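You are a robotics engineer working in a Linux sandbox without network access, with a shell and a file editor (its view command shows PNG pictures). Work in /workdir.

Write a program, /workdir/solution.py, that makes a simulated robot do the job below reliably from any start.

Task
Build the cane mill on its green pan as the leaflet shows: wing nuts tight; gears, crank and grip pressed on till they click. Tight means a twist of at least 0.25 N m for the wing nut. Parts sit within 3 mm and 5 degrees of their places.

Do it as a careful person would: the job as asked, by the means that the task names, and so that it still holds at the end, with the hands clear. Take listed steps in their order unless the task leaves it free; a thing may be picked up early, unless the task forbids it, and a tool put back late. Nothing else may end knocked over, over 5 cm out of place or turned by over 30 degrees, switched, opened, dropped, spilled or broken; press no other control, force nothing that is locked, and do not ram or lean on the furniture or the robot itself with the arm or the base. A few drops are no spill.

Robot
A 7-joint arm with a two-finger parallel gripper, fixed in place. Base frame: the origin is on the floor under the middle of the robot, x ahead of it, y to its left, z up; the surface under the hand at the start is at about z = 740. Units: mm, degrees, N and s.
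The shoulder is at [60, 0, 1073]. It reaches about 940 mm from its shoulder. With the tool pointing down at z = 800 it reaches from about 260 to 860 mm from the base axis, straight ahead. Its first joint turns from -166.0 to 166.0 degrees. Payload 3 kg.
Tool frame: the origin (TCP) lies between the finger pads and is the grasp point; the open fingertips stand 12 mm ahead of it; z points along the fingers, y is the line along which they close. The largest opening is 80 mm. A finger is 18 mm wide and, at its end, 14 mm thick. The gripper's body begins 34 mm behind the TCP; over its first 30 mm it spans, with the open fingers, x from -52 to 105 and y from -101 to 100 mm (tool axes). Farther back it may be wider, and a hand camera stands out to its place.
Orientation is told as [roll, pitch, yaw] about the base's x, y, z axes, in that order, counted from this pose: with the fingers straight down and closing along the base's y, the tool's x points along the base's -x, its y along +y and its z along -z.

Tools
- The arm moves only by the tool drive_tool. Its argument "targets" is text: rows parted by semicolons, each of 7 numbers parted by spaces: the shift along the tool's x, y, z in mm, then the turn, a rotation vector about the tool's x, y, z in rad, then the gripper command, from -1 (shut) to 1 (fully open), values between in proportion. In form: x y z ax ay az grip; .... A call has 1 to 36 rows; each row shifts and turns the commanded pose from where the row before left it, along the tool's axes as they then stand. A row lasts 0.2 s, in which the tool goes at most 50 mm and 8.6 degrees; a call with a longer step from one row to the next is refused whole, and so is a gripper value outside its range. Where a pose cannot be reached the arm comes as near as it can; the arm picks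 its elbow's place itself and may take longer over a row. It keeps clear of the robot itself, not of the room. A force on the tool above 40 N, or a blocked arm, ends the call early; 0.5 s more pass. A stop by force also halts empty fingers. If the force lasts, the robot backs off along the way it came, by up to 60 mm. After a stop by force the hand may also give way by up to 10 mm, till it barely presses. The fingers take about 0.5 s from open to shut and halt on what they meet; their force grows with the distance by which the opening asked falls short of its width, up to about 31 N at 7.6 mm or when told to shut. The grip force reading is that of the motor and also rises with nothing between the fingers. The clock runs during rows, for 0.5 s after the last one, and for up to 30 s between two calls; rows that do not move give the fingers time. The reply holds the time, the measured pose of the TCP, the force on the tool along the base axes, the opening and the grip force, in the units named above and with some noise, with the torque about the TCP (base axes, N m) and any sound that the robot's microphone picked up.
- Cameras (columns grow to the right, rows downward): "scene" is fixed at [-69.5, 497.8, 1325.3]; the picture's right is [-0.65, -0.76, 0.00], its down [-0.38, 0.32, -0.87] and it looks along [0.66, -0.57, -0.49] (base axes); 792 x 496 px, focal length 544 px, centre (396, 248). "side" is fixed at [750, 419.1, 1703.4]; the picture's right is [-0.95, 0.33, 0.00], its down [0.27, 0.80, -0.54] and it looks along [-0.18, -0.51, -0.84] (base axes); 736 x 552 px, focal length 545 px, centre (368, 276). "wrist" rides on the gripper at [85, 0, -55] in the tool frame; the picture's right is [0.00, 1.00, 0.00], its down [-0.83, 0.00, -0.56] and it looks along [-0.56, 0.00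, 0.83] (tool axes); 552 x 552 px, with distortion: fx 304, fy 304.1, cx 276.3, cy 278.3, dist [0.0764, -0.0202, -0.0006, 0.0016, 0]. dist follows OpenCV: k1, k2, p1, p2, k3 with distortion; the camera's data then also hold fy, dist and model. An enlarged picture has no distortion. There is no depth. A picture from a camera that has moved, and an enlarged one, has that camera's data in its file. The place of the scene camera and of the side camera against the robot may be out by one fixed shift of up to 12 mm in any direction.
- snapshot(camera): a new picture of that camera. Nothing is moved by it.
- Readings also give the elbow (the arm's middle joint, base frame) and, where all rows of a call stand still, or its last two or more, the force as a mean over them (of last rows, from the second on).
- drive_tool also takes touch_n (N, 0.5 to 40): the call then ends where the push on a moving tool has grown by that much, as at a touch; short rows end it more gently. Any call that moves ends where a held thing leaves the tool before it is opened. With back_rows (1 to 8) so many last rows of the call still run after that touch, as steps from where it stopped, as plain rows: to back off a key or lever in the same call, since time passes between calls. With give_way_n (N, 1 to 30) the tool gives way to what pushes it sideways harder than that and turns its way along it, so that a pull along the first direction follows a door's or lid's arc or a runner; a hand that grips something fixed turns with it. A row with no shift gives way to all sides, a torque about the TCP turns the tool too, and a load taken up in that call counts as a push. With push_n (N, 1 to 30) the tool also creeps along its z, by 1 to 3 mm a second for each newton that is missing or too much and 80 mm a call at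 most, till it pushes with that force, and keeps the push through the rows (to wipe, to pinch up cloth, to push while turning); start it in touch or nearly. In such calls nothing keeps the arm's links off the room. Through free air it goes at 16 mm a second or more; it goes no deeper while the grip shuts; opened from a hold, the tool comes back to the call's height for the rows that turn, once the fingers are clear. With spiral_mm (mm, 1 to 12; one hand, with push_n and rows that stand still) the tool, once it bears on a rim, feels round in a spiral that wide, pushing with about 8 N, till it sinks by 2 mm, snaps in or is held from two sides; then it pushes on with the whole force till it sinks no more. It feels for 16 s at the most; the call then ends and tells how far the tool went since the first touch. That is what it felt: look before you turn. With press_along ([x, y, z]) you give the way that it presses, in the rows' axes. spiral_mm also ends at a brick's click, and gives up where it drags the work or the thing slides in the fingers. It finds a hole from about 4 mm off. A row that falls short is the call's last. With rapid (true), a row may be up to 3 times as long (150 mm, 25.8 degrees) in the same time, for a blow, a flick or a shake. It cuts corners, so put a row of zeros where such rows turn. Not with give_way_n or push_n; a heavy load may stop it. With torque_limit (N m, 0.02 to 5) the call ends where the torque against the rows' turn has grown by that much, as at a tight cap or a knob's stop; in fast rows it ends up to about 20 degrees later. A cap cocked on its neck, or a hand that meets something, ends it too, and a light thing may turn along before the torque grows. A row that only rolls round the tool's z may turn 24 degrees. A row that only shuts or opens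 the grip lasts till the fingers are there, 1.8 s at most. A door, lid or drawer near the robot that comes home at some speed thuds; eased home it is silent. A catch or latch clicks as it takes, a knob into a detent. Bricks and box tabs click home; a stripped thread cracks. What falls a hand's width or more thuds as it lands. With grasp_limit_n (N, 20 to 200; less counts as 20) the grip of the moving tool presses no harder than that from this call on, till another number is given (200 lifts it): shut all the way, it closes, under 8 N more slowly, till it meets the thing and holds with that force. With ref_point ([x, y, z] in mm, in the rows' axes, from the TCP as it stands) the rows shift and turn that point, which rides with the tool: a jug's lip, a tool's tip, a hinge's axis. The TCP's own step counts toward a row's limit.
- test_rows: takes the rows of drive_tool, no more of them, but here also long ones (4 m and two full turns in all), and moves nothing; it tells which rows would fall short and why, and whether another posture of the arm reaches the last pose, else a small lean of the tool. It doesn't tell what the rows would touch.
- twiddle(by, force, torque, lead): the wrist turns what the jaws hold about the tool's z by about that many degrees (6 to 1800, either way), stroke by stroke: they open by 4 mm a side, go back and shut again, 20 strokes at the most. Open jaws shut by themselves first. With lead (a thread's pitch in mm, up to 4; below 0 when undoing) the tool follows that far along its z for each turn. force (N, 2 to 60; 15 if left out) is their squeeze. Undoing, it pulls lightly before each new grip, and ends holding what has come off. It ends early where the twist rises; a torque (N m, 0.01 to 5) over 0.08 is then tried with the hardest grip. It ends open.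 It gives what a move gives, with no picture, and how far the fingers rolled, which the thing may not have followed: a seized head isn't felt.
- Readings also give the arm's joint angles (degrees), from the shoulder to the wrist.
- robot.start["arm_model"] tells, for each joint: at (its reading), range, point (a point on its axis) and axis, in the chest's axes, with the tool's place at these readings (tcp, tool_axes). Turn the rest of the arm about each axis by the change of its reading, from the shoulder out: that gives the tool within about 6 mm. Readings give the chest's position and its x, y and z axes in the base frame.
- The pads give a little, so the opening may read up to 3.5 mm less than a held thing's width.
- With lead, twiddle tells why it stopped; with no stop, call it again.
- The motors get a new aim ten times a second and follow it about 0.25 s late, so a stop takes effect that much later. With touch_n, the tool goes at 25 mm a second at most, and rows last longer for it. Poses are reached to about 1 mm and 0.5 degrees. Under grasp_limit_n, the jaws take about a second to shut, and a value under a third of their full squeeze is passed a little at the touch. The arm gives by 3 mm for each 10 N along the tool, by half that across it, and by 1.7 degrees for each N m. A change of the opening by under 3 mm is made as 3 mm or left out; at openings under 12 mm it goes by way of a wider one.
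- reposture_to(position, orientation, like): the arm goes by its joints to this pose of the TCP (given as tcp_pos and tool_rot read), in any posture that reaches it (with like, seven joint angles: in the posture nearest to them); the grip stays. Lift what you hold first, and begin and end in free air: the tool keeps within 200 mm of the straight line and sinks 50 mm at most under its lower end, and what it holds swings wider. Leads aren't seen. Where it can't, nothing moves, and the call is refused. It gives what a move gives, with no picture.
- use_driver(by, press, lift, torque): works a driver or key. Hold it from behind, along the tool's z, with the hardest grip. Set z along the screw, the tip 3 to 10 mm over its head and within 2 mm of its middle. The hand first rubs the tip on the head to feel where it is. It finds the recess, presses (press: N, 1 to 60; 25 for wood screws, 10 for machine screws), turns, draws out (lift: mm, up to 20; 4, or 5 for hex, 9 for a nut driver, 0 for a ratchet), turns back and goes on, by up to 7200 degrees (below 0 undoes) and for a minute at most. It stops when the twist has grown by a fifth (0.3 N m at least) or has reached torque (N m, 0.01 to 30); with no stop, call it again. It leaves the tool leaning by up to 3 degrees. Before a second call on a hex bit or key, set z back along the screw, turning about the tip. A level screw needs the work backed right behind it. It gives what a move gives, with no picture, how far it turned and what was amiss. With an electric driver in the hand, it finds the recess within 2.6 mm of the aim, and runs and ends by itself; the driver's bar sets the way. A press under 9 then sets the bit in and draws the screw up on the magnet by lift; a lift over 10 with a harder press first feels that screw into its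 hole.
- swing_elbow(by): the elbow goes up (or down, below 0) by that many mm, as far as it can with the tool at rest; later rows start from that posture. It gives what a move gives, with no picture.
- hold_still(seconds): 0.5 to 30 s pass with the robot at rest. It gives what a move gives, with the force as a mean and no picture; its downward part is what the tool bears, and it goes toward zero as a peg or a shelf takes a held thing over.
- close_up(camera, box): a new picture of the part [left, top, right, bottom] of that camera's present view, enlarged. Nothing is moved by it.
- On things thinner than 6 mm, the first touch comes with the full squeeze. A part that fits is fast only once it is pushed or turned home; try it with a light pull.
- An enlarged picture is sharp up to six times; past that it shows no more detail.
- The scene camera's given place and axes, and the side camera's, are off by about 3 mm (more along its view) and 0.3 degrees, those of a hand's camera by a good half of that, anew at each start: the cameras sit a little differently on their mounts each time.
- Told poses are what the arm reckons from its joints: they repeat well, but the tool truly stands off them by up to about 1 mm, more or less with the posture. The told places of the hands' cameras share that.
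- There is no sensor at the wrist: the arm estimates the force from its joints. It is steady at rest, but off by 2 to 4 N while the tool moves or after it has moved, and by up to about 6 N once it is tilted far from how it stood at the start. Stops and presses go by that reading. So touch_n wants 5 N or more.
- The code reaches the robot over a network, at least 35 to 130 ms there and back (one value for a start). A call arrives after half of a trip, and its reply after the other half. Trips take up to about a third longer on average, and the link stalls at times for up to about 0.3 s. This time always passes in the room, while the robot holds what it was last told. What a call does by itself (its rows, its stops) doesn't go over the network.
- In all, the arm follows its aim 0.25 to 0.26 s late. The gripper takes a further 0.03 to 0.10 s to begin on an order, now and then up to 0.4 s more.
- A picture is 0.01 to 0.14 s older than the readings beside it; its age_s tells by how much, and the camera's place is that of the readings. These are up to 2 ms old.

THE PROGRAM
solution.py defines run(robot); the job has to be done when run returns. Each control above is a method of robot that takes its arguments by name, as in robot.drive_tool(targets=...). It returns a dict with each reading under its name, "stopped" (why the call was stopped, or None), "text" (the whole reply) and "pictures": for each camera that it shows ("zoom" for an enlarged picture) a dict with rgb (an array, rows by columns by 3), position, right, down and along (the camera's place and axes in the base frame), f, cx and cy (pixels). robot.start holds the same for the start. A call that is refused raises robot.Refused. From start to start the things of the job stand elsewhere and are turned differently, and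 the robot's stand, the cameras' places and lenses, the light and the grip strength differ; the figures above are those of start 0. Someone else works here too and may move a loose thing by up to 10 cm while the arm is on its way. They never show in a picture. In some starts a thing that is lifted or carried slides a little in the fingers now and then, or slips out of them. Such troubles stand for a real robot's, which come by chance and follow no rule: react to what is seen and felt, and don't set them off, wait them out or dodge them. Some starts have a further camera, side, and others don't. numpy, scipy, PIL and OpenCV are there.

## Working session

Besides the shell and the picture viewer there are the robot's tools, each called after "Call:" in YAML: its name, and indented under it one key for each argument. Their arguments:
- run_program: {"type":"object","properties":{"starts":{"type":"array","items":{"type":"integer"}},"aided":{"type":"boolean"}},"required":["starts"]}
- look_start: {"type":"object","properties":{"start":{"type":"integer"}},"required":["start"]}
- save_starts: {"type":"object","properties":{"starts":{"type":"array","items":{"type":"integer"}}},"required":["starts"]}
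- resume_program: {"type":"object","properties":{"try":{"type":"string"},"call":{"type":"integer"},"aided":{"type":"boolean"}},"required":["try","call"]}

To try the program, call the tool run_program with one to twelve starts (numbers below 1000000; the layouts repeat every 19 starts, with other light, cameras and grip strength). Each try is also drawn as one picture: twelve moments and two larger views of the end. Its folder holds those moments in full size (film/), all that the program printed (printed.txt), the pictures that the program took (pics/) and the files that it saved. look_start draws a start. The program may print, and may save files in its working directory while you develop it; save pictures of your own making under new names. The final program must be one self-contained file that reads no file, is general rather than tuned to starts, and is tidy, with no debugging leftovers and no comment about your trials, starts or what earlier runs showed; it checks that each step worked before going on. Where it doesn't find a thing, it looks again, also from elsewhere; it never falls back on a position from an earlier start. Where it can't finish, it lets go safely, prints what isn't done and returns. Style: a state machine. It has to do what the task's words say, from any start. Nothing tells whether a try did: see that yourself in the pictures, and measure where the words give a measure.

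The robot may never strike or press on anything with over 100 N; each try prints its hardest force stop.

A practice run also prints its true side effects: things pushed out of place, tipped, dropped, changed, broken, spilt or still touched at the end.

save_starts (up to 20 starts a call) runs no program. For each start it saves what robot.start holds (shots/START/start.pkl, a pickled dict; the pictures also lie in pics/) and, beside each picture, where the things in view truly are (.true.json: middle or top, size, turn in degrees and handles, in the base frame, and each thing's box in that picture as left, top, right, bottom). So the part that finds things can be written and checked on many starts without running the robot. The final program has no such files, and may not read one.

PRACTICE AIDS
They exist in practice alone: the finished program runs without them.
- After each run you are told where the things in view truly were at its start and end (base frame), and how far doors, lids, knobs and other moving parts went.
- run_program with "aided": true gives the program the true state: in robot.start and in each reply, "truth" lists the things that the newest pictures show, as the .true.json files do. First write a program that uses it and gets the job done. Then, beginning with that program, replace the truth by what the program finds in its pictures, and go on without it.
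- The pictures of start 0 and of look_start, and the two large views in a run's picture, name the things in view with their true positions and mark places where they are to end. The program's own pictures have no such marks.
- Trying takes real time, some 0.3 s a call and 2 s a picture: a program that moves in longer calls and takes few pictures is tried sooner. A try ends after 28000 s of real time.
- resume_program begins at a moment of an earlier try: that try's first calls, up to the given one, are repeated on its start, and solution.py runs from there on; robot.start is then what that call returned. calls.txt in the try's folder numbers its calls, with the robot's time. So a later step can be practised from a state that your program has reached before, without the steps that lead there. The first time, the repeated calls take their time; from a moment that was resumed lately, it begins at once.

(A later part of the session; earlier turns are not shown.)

```bash
cd /workdir; cat src/10_geometry.py src/15_hand.py src/20_parts.py
```

```text
"""Builds the small cane mill on its green pan, in the order of the leaflet.

Poses are 4 x 4 matrices; units are mm, degrees, N and s.
"""
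import collections
import functools
import itertools
import math

import cv2
import numpy as np
from scipy.spatial import cKDTree
from scipy.spatial.transform import Rotation

TABLE_Z = 740.0
X, Y, Z = np.eye(3)


# ---------------------------------------------------------------- poses

def pose(rot=None, at=(0, 0, 0)):
    T = np.eye(4)
    if rot is not None:
        T[:3, :3] = rot
    T[:3, 3] = at
    return T


def shift(x, y, z):
    return pose(at=(x, y, z))


def turn(axis, degrees):
    return pose(Rotation.from_rotvec(np.asarray(axis) * math.radians(degrees)).as_matrix())


def screw(v):
    """Pose from a shift (mm) and a rotation vector (rad)."""
    return pose(Rotation.from_rotvec(v[3:]).as_matrix(), v[:3])


def unscrew(T):
    return np.r_[T[:3, 3], Rotation.from_matrix(T[:3, :3]).as_rotvec()]


def inverse(T):
    return pose(T[:3, :3].T, -T[:3, :3].T @ T[:3, 3])


def carry(T, points):
    return np.asarray(points) @ T[:3, :3].T + T[:3, 3]


def unit(v):
    v = np.asarray(v, float)
    return v / np.maximum(np.linalg.norm(v, axis=-1, keepdims=True), 1e-9)


def heading(v):
    return math.degrees(math.atan2(v[1], v[0]))


def wrap(degrees, period=360.0):
    return (degrees + period / 2) % period - period / 2


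def angle(a, b):
    return math.degrees(math.acos(np.clip(unit(a) @ unit(b), -1, 1)))


def raised(T, dz):
    return shift(0, 0, dz) @ T


def about(point, T):
    """The turn T, made about a point instead of the origin."""
    return pose(at=point) @ T @ pose(at=-np.asarray(point))


def swing(a, b):
    """The least turn that takes direction a to direction b."""
    return turn(unit(np.cross(a, b)), angle(a, b))


def gap(A, B):
    """Distance and angle between two poses."""
    v = unscrew(inverse(A) @ B)
    return np.linalg.norm(v[:3]), math.degrees(np.linalg.norm(v[3:]))


# ---------------------------------------------------------------- shapes

TABLE, RED, PALE, GREEN, BRASS, GREY, OTHER = range(7)


def circle(r, z, x=0.0, y=0.0, n=32):
    a = np.arange(n) * 2 * np.pi / n
    return np.column_stack([x + r * np.cos(a), y + r * np.sin(a), np.full(n, float(z))])


class Solid:
    """A convex body stretched over rings of corners that run anticlockwise."""

    def __init__(self, colour, rings, place=np.eye(4), outline=True):
        self.colour, self.outline = colour, outline
        self.rings = v = carry(place, np.array(rings, float))
        w = np.roll(v, -1, 1)
        sides = unit(np.cross(w[:-1] + w[1:] - v[:-1] - v[1:], v[1:] + w[1:] - v[:-1] - w[:-1]))
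        cap = np.broadcast_to(place[:3, 2], (1,) + v.shape[1:])
        faces = np.concatenate([-cap, sides, cap])
        rims = np.stack([v, w, faces[:-1], faces[1:]], 2)
        seams = np.stack([v[:-1], v[1:], np.roll(sides, 1, 1), sides], 2)
        self.edges = np.concatenate([rims.reshape(-1, 4, 3), seams.reshape(-1, 4, 3)])
        self.normals = np.vstack([sides.reshape(-1, 3), -cap[0, :1], cap[0, :1]])
        self.corners = v.reshape(-1, 3)
        self.offsets = (self.corners @ self.normals.T).max(0)

    def distance(self, points):
        return (points @ self.normals.T - self.offsets).max(-1)

    def skin(self, spacing):
        """Points spread over the surface."""
        v, middle = self.rings, self.rings.mean(1, keepdims=True)
        rings = [middle[0] + 0 * v[0], *v, middle[-1] + 0 * v[-1]]
        points = []
        for a, b in zip(rings[:-1], rings[1:]):
            for t in np.linspace(0, 1, int(np.linalg.norm(b - a, axis=1).max() / spacing) + 2):
                ring = a + t * (b - a)
                step = np.roll(ring, -1, 0) - ring
                s = np.linspace(0, 1, int(np.linalg.norm(step, axis=1).max() / spacing) + 2)
                points.append((ring + s[:, None, None] * step).reshape(-1, 3))
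        points = np.vstack(points)
        return points[np.unique(np.round(points / (0.7 * spacing)), axis=0, return_index=True)[1]]


def lathe(colour, profile, x=0.0, y=0.0, n=32, **more):
    return Solid(colour, [circle(r, z, x, y, n) for r, z in profile], **more)


def prism(colour, polygon, z0, z1, **more):
    return Solid(colour, [[(x, y, z) for x, y in polygon] for z in (z0, z1)], **more)


def block(colour, x0, x1, y0, y1, z0, z1, **more):
    return prism(colour, [(x0, y0), (x1, y0), (x1, y1), (x0, y1)], z0, z1, **more)


def rim(r, z, x=0.0, y=0.0, facing=1.0):
    """The edge of a hole or a mark on a level face."""
    v = circle(r, z, x, y)
    normal = np.broadcast_to(facing * Z, v.shape)
    return np.stack([v, np.roll(v, -1, 0), normal, normal], 1)


class Shape:
    """A rigid thing made of convex solids, with the edges that a picture can show of it."""

    def __init__(self, solids, rims=(), spacing=2.0):
        self.solids = solids
        self.normals = np.vstack([s.normals for s in solids]).astype(np.float32)
        self.offsets = np.concatenate([s.offsets for s in solids]).astype(np.float32)
        self.starts = np.cumsum([0] + [len(s.offsets) for s in solids[:-1]])
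        self.corners = np.vstack([s.corners for s in solids])
        low, high = self.corners.min(0), self.corners.max(0)
        self.middle = (low + high) / 2
        self.radius = np.linalg.norm(self.corners - self.middle, axis=1).max()
        found = [self._sample(s.edges, spacing, s) for s in solids if s.outline]
        found += [self._sample(r, spacing, None) for r in rims]
        if found:
            self.points, self.tangents, self.left, self.right, self.sharp = (
                np.concatenate(column) for column in zip(*found))
        self._skins = {}

    def _sample(self, edges, spacing, solid):
        count = (np.linalg.norm(edges[:, 1] - edges[:, 0], axis=1) / spacing + 0.863).astype(int)
        count = np.maximum(count, 1)
        a, b, left, right = np.repeat(edges, count, 0).transpose(1, 0, 2)
        t = np.concatenate([(np.arange(n) + 0.5) / n for n in count])
        points = a + t[:, None] * (b - a)
        keep = np.ones(len(points), bool)
        for other in self.solids:
            if solid is not None and other is not solid and other.colour == solid.colour:
                keep &= other.distance(points) > 0.05
        sharp = (np.sum(left * right, 1) < 0.75) | (solid is None)
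        return points[keep], unit(b - a)[keep], left[keep], right[keep], sharp[keep]

    def skin(self, spacing):
        if spacing not in self._skins:
            self._skins[spacing] = np.vstack([s.skin(spacing) for s in self.solids])
        return self._skins[spacing]

    def distance(self, points):
        """Distance of points from the shape: never too large, below 0 inside."""
        planes = points.astype(np.float32) @ self.normals.T - self.offsets
        return np.maximum.reduceat(planes, self.starts, 1).min(1)

    def hides(self, points, eye):
        """Which of the points lie behind the shape, seen from the eye."""
        rays = eye - points
        t = np.clip(np.sum((self.middle - points) * rays, 1) / np.sum(rays * rays, 1), 0, 1)
        near = np.linalg.norm(points + t[:, None] * rays - self.middle, axis=1) < self.radius
        hidden = np.zeros(len(points), bool)
        if near.any():
            a = points[near].astype(np.float32) @ self.normals.T - self.offsets + 0.25
            b = rays[near].astype(np.float32) @ self.normals.T
            t = -a / np.where(np.abs(b) < 1e-6, 1e-6, b)
            enter = np.maximum.reduceat(np.where(b <= -1e-6, t, 0), self.starts, 1)
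            leave = np.minimum.reduceat(np.where(b > -1e-6, t, 1), self.starts, 1)
            hidden[near] = (np.maximum(enter, 0) < np.minimum(leave, 1)).any(1)
        return hidden

    def contour(self, eye):
        """Indices of the edge points that face the eye as a corner or an outline."""
        rays = unit(eye - self.points)
        left, right = np.sum(self.left * rays, 1), np.sum(self.right * rays, 1)
        return np.flatnonzero(np.where(self.sharp, np.maximum(left, right) > 0.03, left * right < 0))


# ---------------------------------------------------------------- the hand

POINTING_DOWN = np.diag([-1.0, 1.0, -1.0])
OPEN = 80.0
PAD_MIDDLE = 3.0

# Boxes (x0, x1, y0, y1, z0, z1) in the tool frame, mirrored in y; a finger's y counts from its pad.
BODY_BOXES = np.array([(-19, 19, -101, 101, -45, -34), (-22, 22, -103, 103, -90, -45),
                       (-32, 32, -103, 103, -155, -88), (-55, -28, -18, 18, -130, -43),
                       (72, 109, -15, 15, -130, -47), (30, 80, -8, 8, -130, -65),
                       (-46, 46, -46, 46, -290, -105)], np.float32)
FINGER_BOXES = np.array([(-6.5, 6.5, 0, 15, 9, 12), (-9, 9, 0, 15, -6, 9.5), (-10, 10, 7, 21, -15, -6),
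                         (-10.5, 10.5, 11, 27, -34, -15)], np.float32)

# Balls around the forearm and the wrist: (distance back along the forearm, offset along the wrist's axis, radius).
FOREARM = np.array([(0, -15, 58), (0, 45, 55), (0, 95, 56), (65, 85, 54), (130, 60, 58), (190, 25, 64), (260, 0, 66)])


def tool_pose(at, yaw=0.0, pitch=0.0, roll=0.0):
    return pose(Rotation.from_euler("xyz", (roll, pitch, yaw), degrees=True).as_matrix() @ POINTING_DOWN, at)


def box_distance(points, boxes):
    """Distance of each point from the nearest box."""
    outside = np.maximum(np.maximum(boxes[:, ::2] - points[:, None], points[:, None] - boxes[:, 1::2]), 0)
    return np.sqrt(np.einsum("ijk,ijk->ij", outside, outside).min(1))


def hand_clearance(tools, widths, play, points, far=30.0):
    """Room (up to far) between the points and, at each tool pose, the hand's body and its fingers.

    The fingers move between the widths and an opening that is wider by play.
    """
    body, fingers = np.full((2, len(tools)), far)
    boxes = FINGER_BOXES + np.float32([0, 0, 0, play / 2, 0, 0])
    points = points.astype(np.float32)
    for first in range(0, len(tools), 64):
        some = tools[first:first + 64].astype(np.float32)
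        local = points @ some[:, :3, :3] - some[:, None, :3, 3] @ some[:, :3, :3]
        x, y, z = local[..., 0], np.abs(local[..., 1]), local[..., 2]
        i, j = np.nonzero((x > -55 - far) & (x < 109 + far) & (y < 103 + far) & (z < far - 34))
        np.minimum.at(body, first + i, box_distance(local[i, j], BODY_BOXES))
        i, j = np.nonzero((np.abs(x) < 11 + far) & (y < 67 + far) & (z > -34 - far) & (z < 12 + far))
        beside = np.column_stack([x[i, j], y[i, j] - widths[first + i] / 2, z[i, j]])
        np.minimum.at(fingers, first + i, box_distance(beside, boxes))
    return body, fingers


def hand_height(tools, openings):
    """Height of the lowest corner of the hand's body, and of its fingers, at each tool pose."""
    up = tools[:, 2, :3]

    def lowest(boxes, up):
        return np.minimum(up[:, None] * boxes[:, ::2], up[:, None] * boxes[:, 1::2]).sum(2).min(1)

    lower = np.column_stack([up[:, 0], -np.abs(up[:, 1]), up[:, 2]])
    return (tools[:, 2, 3] + lowest(BODY_BOXES, up),
            tools[:, 2, 3] + lowest(FINGER_BOXES, lower) + lower[:, 1] * openings / 2)


@functools.lru_cache(None)
def finger_shape(opening):
    """The fingers, a little enlarged, as they hide things from the hand's camera."""
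    boxes = FINGER_BOXES + (-1, 1, opening / 2 - 0.5, opening / 2 + 1, -1, 1)
    return Shape([block(OTHER, *box, place=turn(Z, side), outline=False) for box in boxes for side in (0, 180)])


# ---------------------------------------------------------------- the things on the table

TEETH = 11
BUSHING_X, STUD_X, RING_Y, PIN_X, BOARD_HEIGHT = 56.0, 125.0, -71.0, 112.0, 7.8


def base_shape(walls):
    """The mill's base; without its walls only the crisp edges are left."""
    plain = dict(outline=walls)
    solids = [block(GREEN, -155, 155, -46, 46, 29, 40, outline=False),
              block(RED, -169.5, 169.5, -99.5, 54.8, 0, 29, **plain),
              block(GREEN, -155, 155, 42.5, 46, 29, 49, **plain),
              lathe(GREEN, [(27, 30), (27, 42)], y=RING_Y)]
    for side in (-1, 1):
        solids += [block(GREEN, *sorted((side * 151.5, side * 155)), -42.3, 42.3, 29, 49, **plain),
                   block(GREEN, *sorted((side * 12, side * 155)), -46, -42.5, 29, 49, **plain),
                   lathe(GREY, [(5, 40), (5, 174), (4, 176)], side * STUD_X, n=24)]
    bushings = (-BUSHING_X, 0, BUSHING_X)
    solids += [lathe(BRASS, [(15, 40), (15, 54)], x) for x in bushings]
    screws = [rim(4, 30.8, x, -82) for x in (-150, -60, 60, 150)]
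    return Shape(solids, [rim(8.1, 54, x) for x in bushings] + [rim(23.3, 42, y=RING_Y)] + screws)


def leaflet_shape():
    """The leaning card with its prop, the boxes ruled on it and its most colourful drawings."""
    lean = turn(X, 90 - 28)
    drawings = [[(-89, 39), (-16, 11), (7, 31), (-3, 69), (-70, 87)]]
    drawings += [[(x - 35, y + 8), (x + 17, y - 11), (x + 34, y), (x + 22, y + 12), (x - 22, y + 22)]
                 for x in (-162, -81, 0, 81, 162) for y in (112, 201)]
    rules = [((-202, y), (202, y)) for y in (8, 97, 186)] + [((x, 97), (x, 270)) for x in (-121.3, -40.5, 40.5, 121.3)]
    return Shape([block(GREY, -210.5, 210.5, 0, 297, -1.5, 0, place=lean),
                  prism(OTHER, [(8, 0), (160, 0), (136, 242)], -170, 170, place=turn(Z, 90) @ turn(X, 90), outline=False),
                  block(RED, 52, 192, 16.5, 81, 0, 0.3, place=lean)]
                 + [prism(RED, corners, 0, 0.3, place=lean, outline=False) for corners in drawings],
                 [carry(lean, [[(*a, 0.4), (*b, 0.4), Z, Z] for a, b in rules])], 4)


def roller_shape(colour, radius, length):
    return Shape([lathe(colour, [(26, 13), (27, 14), (27, 90), (26, 91)]), lathe(GREY, [(4.3, 0), (6, 2.5), (6, 14)]),
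                  lathe(GREY, [(radius, 90), (radius, length - 4), (radius - 2.4, length)])])


def bridge_shape():
    holes = [(10.5, 0)] + [(r, side * x) for side in (-1, 1) for r, x in ((8.6, BUSHING_X), (7.3, STUD_X))]
    rings = [(14.5, 0), (12.5, -BUSHING_X), (12.5, BUSHING_X)]
    return Shape([block(RED, -149.9, 149.9, -22.9, 22.9, 0.2, 19.8)],
                 [rim(r, 20, x) for r, x in holes + rings] + [rim(r, 0, x, facing=-1) for r, x in holes])


def nut_shape():
    wing = [(9, 2.6), (17.4, 5.8), (24.3, 14.9), (21.8, 22.5), (15.3, 22.3), (9, 13.2)]
    wings = [prism(GREY, wing, -1.9, 1.9, place=turn(Z, side) @ turn(X, 90)) for side in (0, 180)]
    return Shape([lathe(GREY, [(10, 0), (10, 12.2)])] + wings, bore(5.3, 12.2), 1.0)


def gear_shape(colour, radius, height):
    tooth = [(21, -3.3), (27.6, -2.75), (31.5, -1), (31.5, 1), (27.6, 2.75), (21, 3.3)]
    teeth = [prism(colour, tooth, 0, 10, place=turn(Z, k * 360 / TEETH)) for k in range(TEETH)]
    return Shape([lathe(colour, [(22.6, 0), (22.6, 10)], n=44), lathe(colour, [(13, 9), (13, height)])] + teeth,
                 bore(radius, height), 1.5)


def crank_shape():
    section = [(y + 2.7 * math.cos(a), z + 2.7 * math.sin(a))
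               for k, (y, z) in enumerate(((6.3, 9.3), (-6.3, 9.3), (-6.3, 2.7), (6.3, 2.7)))
               for a in np.radians(90 * k + np.arange(0, 91, 30))]
    return Shape([prism(GREEN, section, 10, 122.3, place=turn(Z, 90) @ turn(X, 90)), lathe(GREEN, [(15, 0), (15, 22)]),
                  lathe(GREY, [(4, 10), (4, 40.5), (3, 42)], PIN_X, n=24)], bore(8.3, 22), 1.5)


def grip_shape():
    return Shape([lathe(RED, [(13, 0), (13, 31)]), lathe(RED, [(13, 30.9), (14.9, 49.2), (9, 58)])],
                 [rim(6.1, 0, facing=-1)], 1.5)


def bore(radius, height):
    return [rim(radius, height), rim(radius, 0, facing=-1)]


class Kind:
    """A sort of thing: its shape, the ways it can lie, and where the fingers can take it.

    fold is the number of turns about z that leave it looking the same, 0 if it is round;
    a pinch is (x, z, width, turns from y to the directions of closing, reluctance); tugs only serve to drag it;
    weight is (newtons, x, z of the centre of mass).
    """

    def __init__(self, name, count, shape, rests, fold, pinches=(), weight=(0.0, 0, 0), tugs=(), reversible=False):
        self.name, self.count, self.shape, self.fold = name, count, shape, fold
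        self.pinches, self.tugs = list(pinches), list(tugs)
        self.weight, self.centre = weight[0], np.array([weight[1], 0.0, weight[2]])
        self.colour = shape.solids[0].colour
        self.rests = [self.laid(R) for R in rests]
        self.spins = [turn(Z, a) for a in np.arange(fold or 2 * TEETH) * 360 / (fold or 2 * TEETH)]
        self.flips = [np.eye(4)] + [about(shape.middle, turn(X, 180))] * reversible

    def laid(self, R):
        """The thing turned by R, with its middle over the origin and its lowest point at z = 0."""
        middle = carry(R, self.shape.middle)
        return shift(-middle[0], -middle[1], -carry(R, self.shape.corners)[:, 2].min()) @ R

    def landings(self):
        """Each rest with the poses from which the thing, once let go, settles into it, and their lean."""
        found = []
        for rest in self.rests:
            found.append((rest, rest, 0))
            for axis in (X, -X, Y, -Y):
                leaning = [self.laid(turn(axis, lean) @ rest) for lean in range(0, 91, 15)]
                rising = np.diff([carry(T, self.centre)[2] for T in leaning]) > 0.15
                found += [(rest, leaning[k], 15 * k) for k in range(1, 6) if rising[:k + 1].all()]
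        return found

    def yaws(self, rest):
        """Turns about the vertical that cover all the looks of the thing as it lies."""
        if abs(rest[2, 2]) < 0.99:
            return np.arange(0, 360, 10)
        return np.arange(0, 360 / self.fold, 10) if self.fold else [0]

    def settled(self, T):
        """The pose in which the thing comes to rest, over the same spot, when let go at T just above z = 0."""
        lean, rest = min(((angle(landing[2, :3], T[2, :3]), rest) for rest, landing, _ in self.landings),
                         key=lambda found: found[0])
        return shift(*carry(T, self.shape.middle)[:2], 0) @ self.laid(swing(T[:3, :3] @ rest[2, :3], Z) @ T)

    def grasps(self):
        return self.holds(self.pinches)

    def rough_grasps(self):
        return self.holds(self.pinches + self.tugs)

    def holds(self, pinches):
        """Tool poses in the thing's frame at which only the pads touch it, their widths and reluctance."""
        skin, found = self.shape.skin(2.5), []
        leans = np.array([turn(Y, a) @ pose(POINTING_DOWN) @ shift(0, 0, -PAD_MIDDLE) for a in np.arange(0, 360, 7.5)])
        for x, z, width, directions, reluctance in pinches:
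            free = None
            for direction in directions:
                tools = shift(x, 0, z) @ direction @ leans
                if free is None or directions is not ALL_ROUND:
                    free = np.ones(len(tools), bool)
                    for back, wider in ((0, 2.5), (10, 8), (20, 8), (35, 8)):
                        body, fingers = hand_clearance(tools @ shift(0, 0, -back), np.full(len(tools), width + wider),
                                                       0, skin, 4)
                        free &= (body > 2.5) & (fingers > 0.4)
                found += [(tool, width, reluctance) for tool in tools[free]]
        return tuple(np.array(column) for column in zip(*found))


UP, SIDE, DOWN = np.eye(4), turn(Y, 90), turn(X, 180)
ALL_ROUND = [turn(Z, k * 180 / TEETH) for k in range(2 * TEETH)]
ACROSS, ALONG, ENDWAYS = [UP, turn(Z, 180)], [turn(Z, 90), turn(Z, -90)], [turn(X, 90), turn(X, -90)]
TUG = 10.0


def round_pinches(width, heights, reluctance=0.0):
    return [(0, z, width, ALL_ROUND, reluctance + 0.2 * i) for i, z in enumerate(heights)]


def gear_kind(name, count, colour, radius, height):
    return Kind(name, count, gear_shape(colour, radius, height), [UP, DOWN, turn(Y, 133), SIDE], TEETH,
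                round_pinches(26, (20, 22.5, 25)) + round_pinches(63, (7, 12), 2) + [(0, height / 2, height, ENDWAYS, 2)],
                (1.5, 0, 9))


BASE = Kind("base", 1, base_shape(True), [UP], 1)
BASE_EDGES = base_shape(False)
LEAFLET = Kind("leaflet", 1, leaflet_shape(), [UP], 1)
RACK = Kind("roller rack", 1, Shape([block(PALE, -120, 120, -30, 30, 0, 18.8)]), [UP], 2)
BOARD = Kind("peg board", 1, Shape([block(PALE, -60, 60, -20, 20, 0, BOARD_HEIGHT)] + [
    lathe(OTHER, [(4.5, 7), (4.5, 28)], x, n=12, outline=False) for x in (-40, 40)]), [UP], 2)
STRAINER = Kind("strainer", 1, Shape([lathe(GREY, [(19.5, 0), (21, 1.6), (21, 32)])], [rim(18, 32)], 1.5),
                [UP, SIDE, DOWN], 0, round_pinches(42, (25, 20, 16, 10)) + [(0, 16, 32, ENDWAYS, 2)], (0.5, 0, 12))
DRIVE_ROLLER = Kind("drive roller", 1, roller_shape(PALE, 8, 165), [UP, SIDE], 0,
                    round_pinches(16, (140, 152, 124, 108)) + round_pinches(54, (80, 66, 52, 38, 24), 0.8), (2.5, 0, 68),
                    round_pinches(12, (2,), TUG))
SIDE_ROLLER = Kind("side roller", 2, roller_shape(RED, 6, 140), [UP, SIDE], 0,
                   round_pinches(12, (126, 132, 116, 106)) + round_pinches(54, (80, 66, 52, 38, 24), 0.8), (2, 0, 60),
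                   round_pinches(12, (2,), TUG))
SLEEVE = Kind("sleeve", 2, Shape([lathe(GREEN, [(11, 0), (11, 96)])], bore(7.5, 96), 1.5), [UP, SIDE], 0,
              round_pinches(22, (92, 84, 66, 48)) + round_pinches(22, (4, 12, 30)), (0.5, 0, 48), reversible=True)
BRIDGE = Kind("bridge", 1, bridge_shape(), [UP, DOWN, turn(X, 90), turn(X, -90)], 2,
              [(x, z, 46, ACROSS, abs(x) / 40 + abs(z - 12) / 10) for x in (-80, -37, -20, 0, 20, 37, 80) for z in (12, 16, 8)]
              + [(x, 10, 20, ENDWAYS, 2) for x in (-28, 28)],
              (1.8, 0, 10), [(x, 12, 46, ACROSS, TUG) for x in (-140, -110, 110, 140)])
NUT = Kind("wing nut", 2, nut_shape(), [UP, turn(X, 116), turn(X, -116), DOWN], 2,
           [(0, z, 20, ACROSS, z - 10.5) for z in (10.5, 12.5, 6)] + [(0, 15, 48.6, ALONG, 3)], (0.3, 0, 8))
BRASS_GEAR = gear_kind("brass gear", 1, BRASS, 8.3, 28)
STEEL_GEAR = gear_kind("steel gear", 2, GREY, 6.3, 25)
CRANK = Kind("crank", 1, crank_shape(), [UP, turn(Y, 3) @ turn(X, 90), turn(Y, 3) @ turn(X, -90)], 1,
             [(0, 12, 30, ACROSS, 0), (0, 15, 30, ACROSS, 0.3), (45, 10.5, 18, ACROSS, 1.5)]
             + [(PIN_X, z, 8, ALONG, 0.6) for z in (27, 33)] + [(0, z, 30, ALONG, 1) for z in (22, 25)]
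             + [(x, 6, 12, ENDWAYS, 1) for x in (30, 48, 70, 92)] + [(0, 11, 22, ENDWAYS, 1.5)], (1.5, 48, 9))
GRIP = Kind("grip", 1, grip_shape(), [UP, turn(Y, 88), DOWN], 0,
            round_pinches(29.5, (49,)) + round_pinches(26, (24, 14), 0.3) + [(0, 29, 58, ENDWAYS, 2)], (0.3, 0, 31),
            round_pinches(26, (2,), TUG))
KINDS = [BASE, BRIDGE, RACK, DRIVE_ROLLER, SIDE_ROLLER, CRANK, BOARD, SLEEVE,
         BRASS_GEAR, STEEL_GEAR, GRIP, STRAINER, NUT]
```

```bash
cd /workdir; cat src/30_vision.py src/35_finding.py src/40_arm.py
```

```text
# ---------------------------------------------------------------- pictures

class Picture:
    """An undistorted picture with its camera's pose as told by the robot."""

    def __init__(self, data, tool=None, opening=None, correction=None):
        axes = Rotation.from_matrix(np.column_stack([data["right"], data["down"], data["along"]]))
        self.told = pose(axes.as_matrix(), data["position"])
        self.camera = self.told if correction is None else self.told @ correction
        self.f, self.centre = data["f"], np.array([data["cx"], data["cy"]]) - 0.5
        self.tool, self.opening = tool, opening
        self.rgb = np.ascontiguousarray(data["rgb"])
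        self.size = np.array(self.rgb.shape[1::-1])
        self._tones = None

    @property
    def eye(self):
        return self.camera[:3, 3]

    @property
    def tones(self):
        """Brightness and two colour differences of each pixel."""
        if self._tones is None:
            r, g, b = cv2.GaussianBlur(self.rgb.astype(np.float32), (0, 0), 0.9).transpose(2, 0, 1)
            self._tones = np.dstack([(r + 2 * g + b) / 4, r - g, b - g])
        return self._tones

    def project(self, points):
        local = (np.asarray(points) - self.eye) @ self.camera[:3, :3]
        return self.centre + self.f * local[..., :2] / np.maximum(local[..., 2:], 5.0)

    def shows(self, pixels, margin=0):
        return np.all((pixels >= margin) & (pixels <= self.size - 1 - margin), -1)

    def ground(self, pixels, z):
        """Where the rays through these pixels meet the level z."""
        flat = (np.asarray(pixels, float) - self.centre) / self.f
        rays = flat @ self.camera[:3, :2].T + self.camera[:3, 2]
        return self.eye + rays * ((z - self.eye[2]) / np.minimum(rays[..., 2:], -1e-3))

    def silhouette(self, shape, T, colour=None):
        mask = np.zeros(self.rgb.shape[:2], np.uint8)
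        for solid in shape.solids:
            if colour is None or solid.colour == colour:
                pixels = np.clip(self.project(carry(T, solid.corners)), -4000, 4000)
                cv2.fillConvexPoly(mask, cv2.convexHull((pixels * 8).astype(np.int32)), 1, shift=3)
        return mask


# ---------------------------------------------------------------- fitting shapes to edges

EDGE_WEIGHTS = np.array([1.0, 1.5, 1.5], np.float32)
EDGE_FLOOR = 0.009


class Trace:
    """The visible edge points of a shape in one picture, and the picture's edges beside them."""

    def __init__(self, picture, shape, T, reach, hiders=(), most=400):
        self.picture = picture
        eye = carry(inverse(T), picture.eye)
        index = shape.contour(eye)
        pixels = picture.project(carry(T, shape.points[index]))
        index = index[picture.shows(pixels, 4)]
        if len(index) > 2 * most:
            index = index[np.linspace(0, len(index) - 1, 2 * most).astype(int)]
        index = index[~shape.hides(shape.points[index], eye)]
        self.unhidden = len(index)
        for other, place in hiders:
            back = inverse(place)
            index = index[~other.hides(carry(back @ T, shape.points[index]), carry(back, picture.eye))]
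        world = carry(T, shape.points[index])
        pixels = picture.project(world)
        along = picture.project(world + shape.tangents[index] @ T[:3, :3].T) - pixels
        scale = picture.f / np.maximum((world - picture.eye) @ picture.camera[:3, 2], 5.0)
        keep = np.linalg.norm(along, axis=1) > 0.15 * scale
        self.index, self.pixels, self.scale = index[keep], pixels[keep], scale[keep]
        self.points = shape.points[self.index]
        along = unit(along[keep])
        self.across = along[:, ::-1] * (1, -1)
        self.found, self.strength = np.zeros((2, len(self.index), 3))
        if len(self.index):
            self._search(along, reach)

    def _search(self, along, reach):
        """Finds the three clearest edges across each point, as offsets in pixels."""
        half = int(np.clip(reach * np.median(self.scale), 3, 60)) + 2
        steps = np.arange(-half, half + 1)
        profile = 0
        for side in (-1.5, 0, 1.5):
            grid = (self.pixels + side * along)[:, None] + steps[:, None] * self.across[:, None]
            profile = profile + cv2.remap(self.picture.tones, grid.astype(np.float32), None,
                                          cv2.INTER_LINEAR, borderMode=cv2.BORDER_REPLICATE)
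        slope = np.linalg.norm((profile[:, 2:] - profile[:, :-2]) * EDGE_WEIGHTS, axis=2) / 6
        before, here, after = slope[:, :-2], slope[:, 1:-1], slope[:, 2:]
        contrast = here / (profile[:, 2:-2, 0] / 3 + 30)
        grain = 1.5 * np.percentile(slope, 25, axis=1, keepdims=True)
        peaks = np.where((here > before) & (here >= after) & (here > grain) & (contrast > EDGE_FLOOR), contrast, 0)
        offsets = steps[2:-2] + (before - after) / np.minimum(2 * (before - 2 * here + after), -1e-9)
        best = np.argsort(-peaks, 1)[:, :3]
        self.found = np.take_along_axis(offsets, best, 1)
        self.strength = np.minimum(np.take_along_axis(peaks, best, 1) / (4 * EDGE_FLOOR), 1)

    def offsets(self, pixels):
        return np.sum((pixels - self.pixels) * self.across, -1)

    def misfit(self, T, width):
        """Distance (mm) of each point from the edge that suits it best, and that edge's weight."""
        error = (self.offsets(self.picture.project(carry(T, self.points)))[:, None] - self.found)
        error = error / self.scale[:, None]
        width = np.maximum(width, 0.6 / self.scale)[:, None]
        weight = self.strength / (1 + (error / width) ** 2) ** 2
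        rows, best = np.arange(len(error)), weight.argmax(1)
        return error[rows, best], weight[rows, best]

    def gradient(self, T):
        """How each misfit changes with a shift of its point, in the base frame."""
        rays = carry(T, self.points) - self.picture.eye
        axes = self.picture.camera[:3, :3]
        across = self.across @ axes[:, :2].T
        return across - np.outer(np.sum(across * rays, 1) / (rays @ axes[:, 2]), axes[:, 2])


ON_TABLE = (1e3, 1e3, 0.5, 0.3, 0.3, 1e3)
FREE = (1e3, 1e3, 1e3, 1e3, 1e3, 1e3)


def fit(shape, T, pictures, slack=ON_TABLE, reaches=(6, 3, 1.5), hiders=lambda picture: (), axes=np.eye(3), pivot=None):
    """Pose of a shape that lays its edges on those of the pictures, and how well it does (0 to 1).

    slack tells how far (mm, degrees) the pose is expected to lie from T, along and about the axes,
    at the pivot or else at the shape's middle.
    """
    start, traces = T, []
    anchor = shape.middle if pivot is None else carry(inverse(T), pivot)
    spread = np.minimum(slack, (60, 60, 60, 60, 60, 60)) * np.repeat([1, math.pi / 180], 3)
    prior = np.kron(np.eye(2), axes.T) / spread[:, None]
    for reach in reaches:
        traces = [Trace(p, shape, T, reach, hiders(p)) for p in pictures]
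        traces = [t for t in traces if len(t.index)]
        if not traces:
            return T, 0.0
        for width in reach * np.array([0.7, 0.5, 0.35, 0.25, 0.2]):
            middle = carry(T, anchor)
            drift = np.r_[middle - carry(start, anchor), unscrew(T @ inverse(start))[3:]]
            H, g = prior.T @ prior, prior.T @ prior @ drift
            for trace in traces:
                error, weight = trace.misfit(T, width)
                push = trace.gradient(T)
                J = np.hstack([push, np.cross(carry(T, trace.points) - middle, push)])
                weight = weight * min(1.0, 100 / len(weight)) / (0.5 + width) ** 2
                H, g = H + J.T @ (J * weight[:, None]), g + J.T @ (error * weight)
            T = about(middle, screw(-np.linalg.solve(H, g))) @ T
    return T, agreement(traces, T)


def beside(T, distance):
    """The pose shifted over the table along the thing and across it."""
    along = heading(T[:, 2] if abs(T[2, 2]) < 0.7 else T[:, 0])
    return [pose(at=carry(turn(Z, along + a), distance * X)) @ T for a in (0, 180, 90, 270)]


def agreement(traces, T):
    weights = np.concatenate([t.misfit(T, 0.8)[1] for t in traces])
    return float(weights.sum() / (len(weights) + 10))


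# ---------------------------------------------------------------- telling things by their colour

def chroma(rgb):
    """Logarithms of red over green, blue over green, and green."""
    r, g, b = np.log(cv2.GaussianBlur(rgb.astype(np.float32), (0, 0), 1.0) + 4).transpose(2, 0, 1)
    return r - g, b - g, g


def table_tint(picture, tint=(0.08, -0.2), spans=(0.14, 0.06)):
    """The colour of the table in this picture, sought near the given one."""
    a, b, _ = chroma(picture.rgb[::3, ::3])
    for span in spans:
        near = (np.abs(a - tint[0]) < 0.7 * span) & (np.abs(b - tint[1]) < span)
        if near.mean() > 0.1:
            tint = np.median(a[near]), np.median(b[near])
    return tint


def colours(picture, tint):
    """The material that each pixel shows. Steel mirrors the table, so fine detail counts as steel too."""
    tint = table_tint(picture, tint, (0.06,))
    a, b, light = chroma(picture.rgb)
    a, b = a - tint[0], b - tint[1]
    detail = np.abs(light - cv2.GaussianBlur(light, (0, 0), 2.5 * math.sqrt(picture.f / 320)))
    dark = light < np.percentile(light[::4, ::4], 80) - 1.1
    return np.select([a < -0.13, (a > 0.12) & (a > 0.03 - 0.7 * b), (a > 0.08) & (a > -0.42 * b) & (b < -0.13),
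                      b < -0.33, (b > 0.07) | (detail > 0.06) | dark],
                     [GREEN, RED, PALE, BRASS, GREY], TABLE).astype(np.uint8)


def grown(mask, pixels):
    size = 2 * int(round(pixels)) + 1
    return cv2.dilate(mask.astype(np.uint8), cv2.getStructuringElement(cv2.MORPH_ELLIPSE, (size, size))) > 0


class Sighting:
    """A picture sorted into materials, without what known things cover."""

    def __init__(self, picture, tint, known):
        self.picture = picture
        self.labels = colours(picture, tint)
        self.covered = np.zeros(self.labels.shape, bool)
        for shape, T in known:
            self.cover(shape, T)

    def cover(self, shape, T):
        distance = np.linalg.norm(carry(T, shape.middle) - self.picture.eye)
        margin = min(3.5 * self.picture.f / distance, self.picture.f / 80)
        self.covered |= grown(self.picture.silhouette(shape, T), margin)

    def table_outline(self):
        """Corners, in the picture, of the largest stretch of bare table."""
        bare = cv2.morphologyEx((self.labels == TABLE).astype(np.uint8), cv2.MORPH_OPEN, np.ones((9, 9), np.uint8))
        outlines = cv2.findContours(bare, cv2.RETR_EXTERNAL, cv2.CHAIN_APPROX_SIMPLE)[0]
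        wide = [o for o in outlines if cv2.contourArea(o) > 0.15 * max(map(cv2.contourArea, outlines))]
        return cv2.convexHull(np.vstack(wide)) if wide else None

    def patches(self, colour, within):
        """Pixels of each patch of this colour that no known thing explains, the largest first."""
        mask = (self.labels == colour) & ~self.covered & within
        if colour == GREY:
            mask &= ~grown(np.isin(self.labels, (RED, PALE, GREEN, BRASS)), 2)
            mask &= grown(~grown(~grown(mask, 1), 4), 8)
        count, parts = cv2.connectedComponents(grown(mask, self.picture.f / 130).astype(np.uint8))
        found = []
        for index in range(1, count):
            pixels = np.argwhere((parts == index) & mask)[:, ::-1]
            distance = np.linalg.norm(self.picture.ground(pixels.mean(0), TABLE_Z) - self.picture.eye)
            if len(pixels) * (distance / self.picture.f) ** 2 > (70 if colour == GREY else 200):
                found.append(pixels)
        return sorted(found, key=len, reverse=True)

    def share(self, solid, T):
        """How much of the solid lies in the picture and is not covered."""
        pixels = self.picture.project(carry(T, solid.skin(6)))
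        columns, rows = pixels[self.picture.shows(pixels)].astype(int).T
        return np.sum(~self.covered[rows, columns]) / len(pixels)

    def _votes(self, colour):
        """What each pixel says for a thing of this colour being over it, and against one ending beside it."""
        same = (self.labels == colour) & ~self.covered
        bare = (self.labels == TABLE) & ~self.covered
        return np.where(same, 1, np.where(bare, 0 if colour == GREY else -1, 0.2)).astype(np.float32), same

    def match(self, kind, T):
        """How well the colours agree with the thing at T (1 at best)."""
        inside = self.picture.silhouette(kind.shape, T, kind.colour) > 0
        seen = inside & ~self.covered
        if seen.sum() < max(20, 0.3 * inside.sum()):
            return 0.0
        votes, same = self._votes(kind.colour)
        whole, width = self.picture.silhouette(kind.shape, T), math.sqrt(inside.sum()) / 12
        halo = grown(whole, 2 * width + 2) & ~grown(whole, width)
        return float(votes[seen].mean() - 0.6 * same[halo].sum() / (halo.sum() + 1))

    def guesses(self, kind, patch, floor):
        """Poses of the kind, lying at the height floor, that lay its colour over the patch."""
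        picture, shape = self.picture, kind.shape
        distance = np.linalg.norm(picture.ground(patch.mean(0), floor) - picture.eye)
        shrink = min(1.0, distance / picture.f / max(shape.radius / 25, 1.5))
        pad = int(2.2 * shape.radius * picture.f / distance * shrink) + 4
        votes, same = (cv2.copyMakeBorder(cv2.resize(m.astype(np.float32), None, fx=shrink, fy=shrink,
                                                     interpolation=cv2.INTER_AREA), *[pad] * 4, cv2.BORDER_CONSTANT)
                       for m in self._votes(kind.colour))
        solids = [s for s in shape.solids if s.colour == kind.colour]
        spots = np.round((patch + 0.5) * shrink - 0.5).astype(int) + pad
        low, high = spots.min(0) - pad // 5, spots.max(0) + pad // 5
        window = np.s_[max(low[1] - pad, 0):high[1] + pad + 1, max(low[0] - pad, 0):high[0] + pad + 1]
        corner = np.maximum(low - pad, 0)
        found = []
        for rest in kind.rests:
            anchor = carry(rest, solids[0].corners.mean(0))
            foot = picture.ground(patch.mean(0), floor + anchor[2])
            scored = []
            for yaw in kind.yaws(rest):
                T = pose(at=foot) @ turn(Z, yaw) @ pose(at=-anchor) @ rest
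                inside = np.zeros((2 * pad + 1, 2 * pad + 1), np.uint8)
                for solid in solids:
                    pixels = (picture.project(carry(T, solid.corners)) - patch.mean(0)) * shrink + pad
                    cv2.fillConvexPoly(inside, cv2.convexHull((pixels * 8).astype(np.int32)), 1, shift=3)
                halo = grown(inside, 3) & ~grown(inside, 1)
                score = (cv2.matchTemplate(votes[window], inside / np.float32(inside.sum() + 1), cv2.TM_CCORR)
                         - 0.6 * cv2.matchTemplate(same[window], halo / np.float32(halo.sum() + 1), cv2.TM_CCORR))
                _, best, _, where = cv2.minMaxLoc(score)
                moved = picture.ground((corner + where + 0.5) / shrink - 0.5, foot[2]) - foot
                scored.append((best, pose(at=moved) @ T))
            found += [s for i, s in enumerate(scored)
                      if s[0] >= max(scored[i - 1][0], scored[(i + 1) % len(scored)][0]) or kind.colour == GREY]
        found.sort(key=lambda s: -s[0])
        return [T for score, T in found[:8] if score > max(0.2, found[0][0] - 0.25)]


# ---------------------------------------------------------------- the arm

class Kinematics:
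    """The arm's joints, worked for many poses at once."""

    def __init__(self, start):
        model = start["arm_model"]
        chest = pose(np.array(start["chest axes"], float).T, start["chest position"])
        self.rest = np.radians(model["at"])
        self.low, self.high = np.radians(model["range"]).T
        self.points = carry(chest, model["point"])
        self.axes = unit(np.array(model["axis"]) @ chest[:3, :3].T)
        self.tool = chest @ pose(np.array(model["tool_axes"]).T, model["tcp"])

    def forward(self, q):
        """The points and axes of the joints, and the tool's pose."""
        R, p = np.tile(np.eye(3), (len(q), 1, 1)), np.zeros((len(q), 3))
        points, axes = [], []
        for point, axis, by in zip(self.points, self.axes, (q - self.rest).T):
            points.append(R @ point + p)
            axes.append(R @ axis)
            K = np.cross(np.eye(3), axis)
            R = R @ (np.eye(3) + np.sin(by)[:, None, None] * K + (1 - np.cos(by))[:, None, None] * (K @ K))
            p = points[-1] - R @ point
        T = np.tile(np.eye(4), (len(q), 1, 1))
        T[:, :3, :3], T[:, :3, 3] = R @ self.tool[:3, :3], R @ self.tool[:3, 3] + p
        return np.stack(points, 1), np.stack(axes, 1), T

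    def _converge(self, goals, q, pull, rounds=40):
        """Joint angles near q for the goals, whether they reach them, and how freely the tool moves there."""
        q, lever = q.copy(), 200.0
        middle, half = (self.low + self.high)[:6] / 2, (self.high - self.low)[:6] / 2
        for i in range(rounds):
            points, axes, T = self.forward(q)
            pointing = T[:, :3, 2]
            error = np.hstack([goals[:, :3, 3] - T[:, :3, 3], lever * (goals[:, :3, 2] - pointing)])
            J = np.concatenate([np.cross(axes, T[:, None, :3, 3] - points),
                                lever * np.cross(axes, pointing[:, None])], 2)[:, :6]
            normal = J @ J.transpose(0, 2, 1)
            drift = -0.4 * ((q[:, :6] - middle) / half) ** 9 - q[:, :6] * (0, 0, 0.3, 0, 0.05, 0)
            drift *= pull * (i < rounds - 10)
            left = error - np.einsum("nij,ni->nj", J, drift)
            damping = (20 + 0.1 * np.sum(error ** 2, 1))[:, None, None] * np.eye(6)
            step = drift + np.linalg.solve(normal + damping, J @ left[..., None])[..., 0]
            q[:, :6] = np.clip(q[:, :6] + np.clip(step, -0.3, 0.3), self.low[:6], self.high[:6])
        roll = np.arctan2(np.sum(goals[:, :3, 0] * T[:, :3, 1], 1), np.sum(goals[:, :3, 0] * T[:, :3, 0], 1))
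        centre = (self.low[6] + self.high[6]) / 2
        q[:, 6] = centre + (q[:, 6] + roll - centre + np.pi) % (2 * np.pi) - np.pi
        return q, np.linalg.norm(error, axis=1) < 1.0, np.sqrt(np.abs(np.linalg.eigvalsh(normal)[:, 1]))

    def _strain(self, q, reached, freedom):
        """How awkward each posture is; infinite where it is of no use."""
        margin = np.degrees(np.minimum(q - self.low, self.high - q)).min(1)
        strain = (np.abs(q[:, 2]) + 0.3 * np.abs(q[:, 4]) + np.maximum(0, 20 - margin) / 10
                  + np.maximum(0, 70 - freedom) / 25)
        return np.where(reached & (margin > 4) & (q[:, 3] > math.radians(31)), strain, np.inf)

    def solve(self, goals):
        """The easiest posture for each tool pose, and its strain."""
        goals = np.asarray(goals).reshape(-1, 4, 4)
        seeds = np.radians([[0, 20, 0, 105, 0, 55, 0], [-20, 20, 30, 105, 70, 60, 0], [20, 20, -30, 105, -70, 60, 0]])
        q = np.tile(seeds, (len(goals), 1))
        q[:, 0] += np.repeat(np.arctan2(goals[:, 1, 3], goals[:, 0, 3] - self.points[0, 0]), len(seeds))
        q, reached, freedom = self._converge(np.repeat(goals, len(seeds), 0), q, 1.0)
        strain = self._strain(q, reached, freedom).reshape(len(goals), -1)
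        best = strain.argmin(1)
        return q[np.arange(len(goals)) * len(seeds) + best], strain.min(1)

    @staticmethod
    def track(postures, coarseness=1):
        """The postures passed on the way through the given ones, in steps that move the hand only a little."""
        track = [postures[0][None]]
        for a, b in zip(postures[:-1], postures[1:]):
            count = int(np.abs((b - a) * (900, 900, 600, 600, 400, 400, 330)).sum() / (20 * coarseness)) + 2
            track.append(a + np.linspace(0, 1, count)[1:, None] * (b - a))
        return np.vstack(track)

    def follow(self, goals, q, leap=1.2):
        """The postures that the arm passes into from q on a short straight way, and their strain."""
        after, reached, freedom = self._converge(np.asarray(goals).reshape(-1, 4, 4), q, 0.2, 24)
        return after, self._strain(after, reached & (np.abs(after - q).max(1) < leap), freedom)


class Arm:
    """The robot's controls, worked in poses, and what it last read."""

    def __init__(self, robot):
        self.robot = robot
        self.kinematics = Kinematics(robot.start)
        self.correction = np.eye(4)
        self.asked, self.sounds = OPEN, ""
        self._read(robot.start)
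        self.lens = robot.start["pictures"]["wrist"]
        self.mount = inverse(self.tool) @ Picture(self.lens).told

    def _read(self, reply, aim=None):
        self.reply, self.stopped = reply, reply.get("stopped")
        self.tool = tool_pose(reply["tcp_pos"], *reply["tool_rot"][::-1])
        self.posture = np.radians(reply["joint angles"])
        self.opening = reply["grip_width"]
        self.sounds += f" {reply.get('heard', '')}"
        self.force, self.torque = np.array(reply["contact_force"]), np.array(reply["ft_torque"])
        distance, degrees = (np.inf, np.inf) if aim is None or self.stopped else gap(aim, self.tool)
        self.aim = aim if distance < 1.3 and degrees < 0.8 else self.tool
        return distance < 4 and degrees < 2

    @property
    def clicked(self):
        """Whether something has clicked home, and not popped off again, since the sounds were cleared."""
        return self.sounds.rfind("snap") > self.sounds.rfind("pop")

    def _drive(self, poses, **options):
        """Runs one row for each pose; tells whether the tool got to the last."""
        steps = [unscrew(inverse(a) @ b) for a, b in zip([self.aim] + poses[:-1], poses)]
        rows = "; ".join(" ".join(f"{v:.4f}" for v in (*step, self.asked / 40 - 1)) for step in steps)
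        return self._read(self.robot.drive_tool(targets=rows, **options), poses[-1])

    def line(self, goal, speed=150.0, **options):
        """Moves the tool straight to the goal (speed in mm/s); tells whether it got there."""
        distance, degrees = gap(self.aim, goal)
        count = int(max(distance / (0.2 * speed), degrees / 8)) + 1
        start, spin = self.aim, unscrew(inverse(self.aim) @ goal)[3:]
        poses = [pose((start @ screw(np.r_[0, 0, 0, t * spin]))[:3, :3], (1 - t) * start[:3, 3] + t * goal[:3, 3])
                 for t in np.arange(1, count + 1) / count]
        return all(self._drive(poses[i:i + 36], **options) for i in range(0, count, 36))

    def roll(self, degrees, pace=20.0, sink=0.0, **options):
        """Turns the tool about its own axis (pace in degrees a row); tells whether it got all the way."""
        count = math.ceil(abs(degrees) / pace)
        return self._drive([self.aim @ turn(Z, t * degrees) @ shift(0, 0, t * sink)
                            for t in np.arange(1, count + 1) / count], **options)

    def stay(self, rows=2, **options):
        return self._drive([self.aim] * rows, **options)

    def grip(self, opening):
        self.asked = float(np.clip(opening, 0, OPEN))
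        self.stay(1)

    def repose(self, goal, posture):
        """Takes the tool along the way on which the joints turn evenly to the posture; tells whether it got there."""
        fine, way = self.kinematics.forward(self.kinematics.track([self.posture, posture], 0.3))[2], [self.aim]
        for T, following in zip(fine, [*fine[1:], goal]):
            distance, degrees = gap(way[-1], following)
            if distance > 44 or degrees > 8:
                way.append(T)
        way.append(goal)
        arrived = all(self._drive(way[i:i + 36]) for i in range(1, len(way), 36))
        if self.stopped or arrived and np.abs(self.posture - posture).max() < math.radians(10):
            return arrived
        log("  posture", arrived, np.degrees(self.posture), np.degrees(posture), gap(self.tool, goal))
        angles = Rotation.from_matrix(goal[:3, :3] @ POINTING_DOWN).as_euler("xyz", degrees=True)
        try:
            return self._read(self.robot.reposture_to(position=goal[:3, 3].tolist(), orientation=angles.tolist(),
                                                      like=np.degrees(posture).tolist()), goal)
        except self.robot.Refused:
            return arrived

    def photo(self, points=None):
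        """A picture from the hand's camera: all it sees, or enlarged around the points."""
        size = self.lens["rgb"].shape[0]
        corner, side = np.zeros(2), size
        if points is not None:
            local = carry(inverse(self.tool @ self.mount), points)
            flat = np.clip(local[:, :2] / np.maximum(local[:, 2:], 5), -1, 1)
            spread = np.sum(flat ** 2, 1, keepdims=True)
            flat *= 1 + self.lens["dist"][0] * spread + self.lens["dist"][1] * spread ** 2
            pixels = np.clip(flat * self.lens["f"] + (self.lens["cx"], self.lens["cy"]), 0, size)
            side = int(np.clip(np.ptp(pixels, axis=0).max() * 1.15 + 24, size / 6, size))
            corner = np.clip((pixels.min(0) + pixels.max(0) - side) / 2, 0, size - side)
        reply = self.robot.close_up(camera="wrist", box=[int(v) for v in (*corner, *(corner + side))])
        return Picture(reply["pictures"]["zoom"], self.tool, self.opening, self.correction)
```

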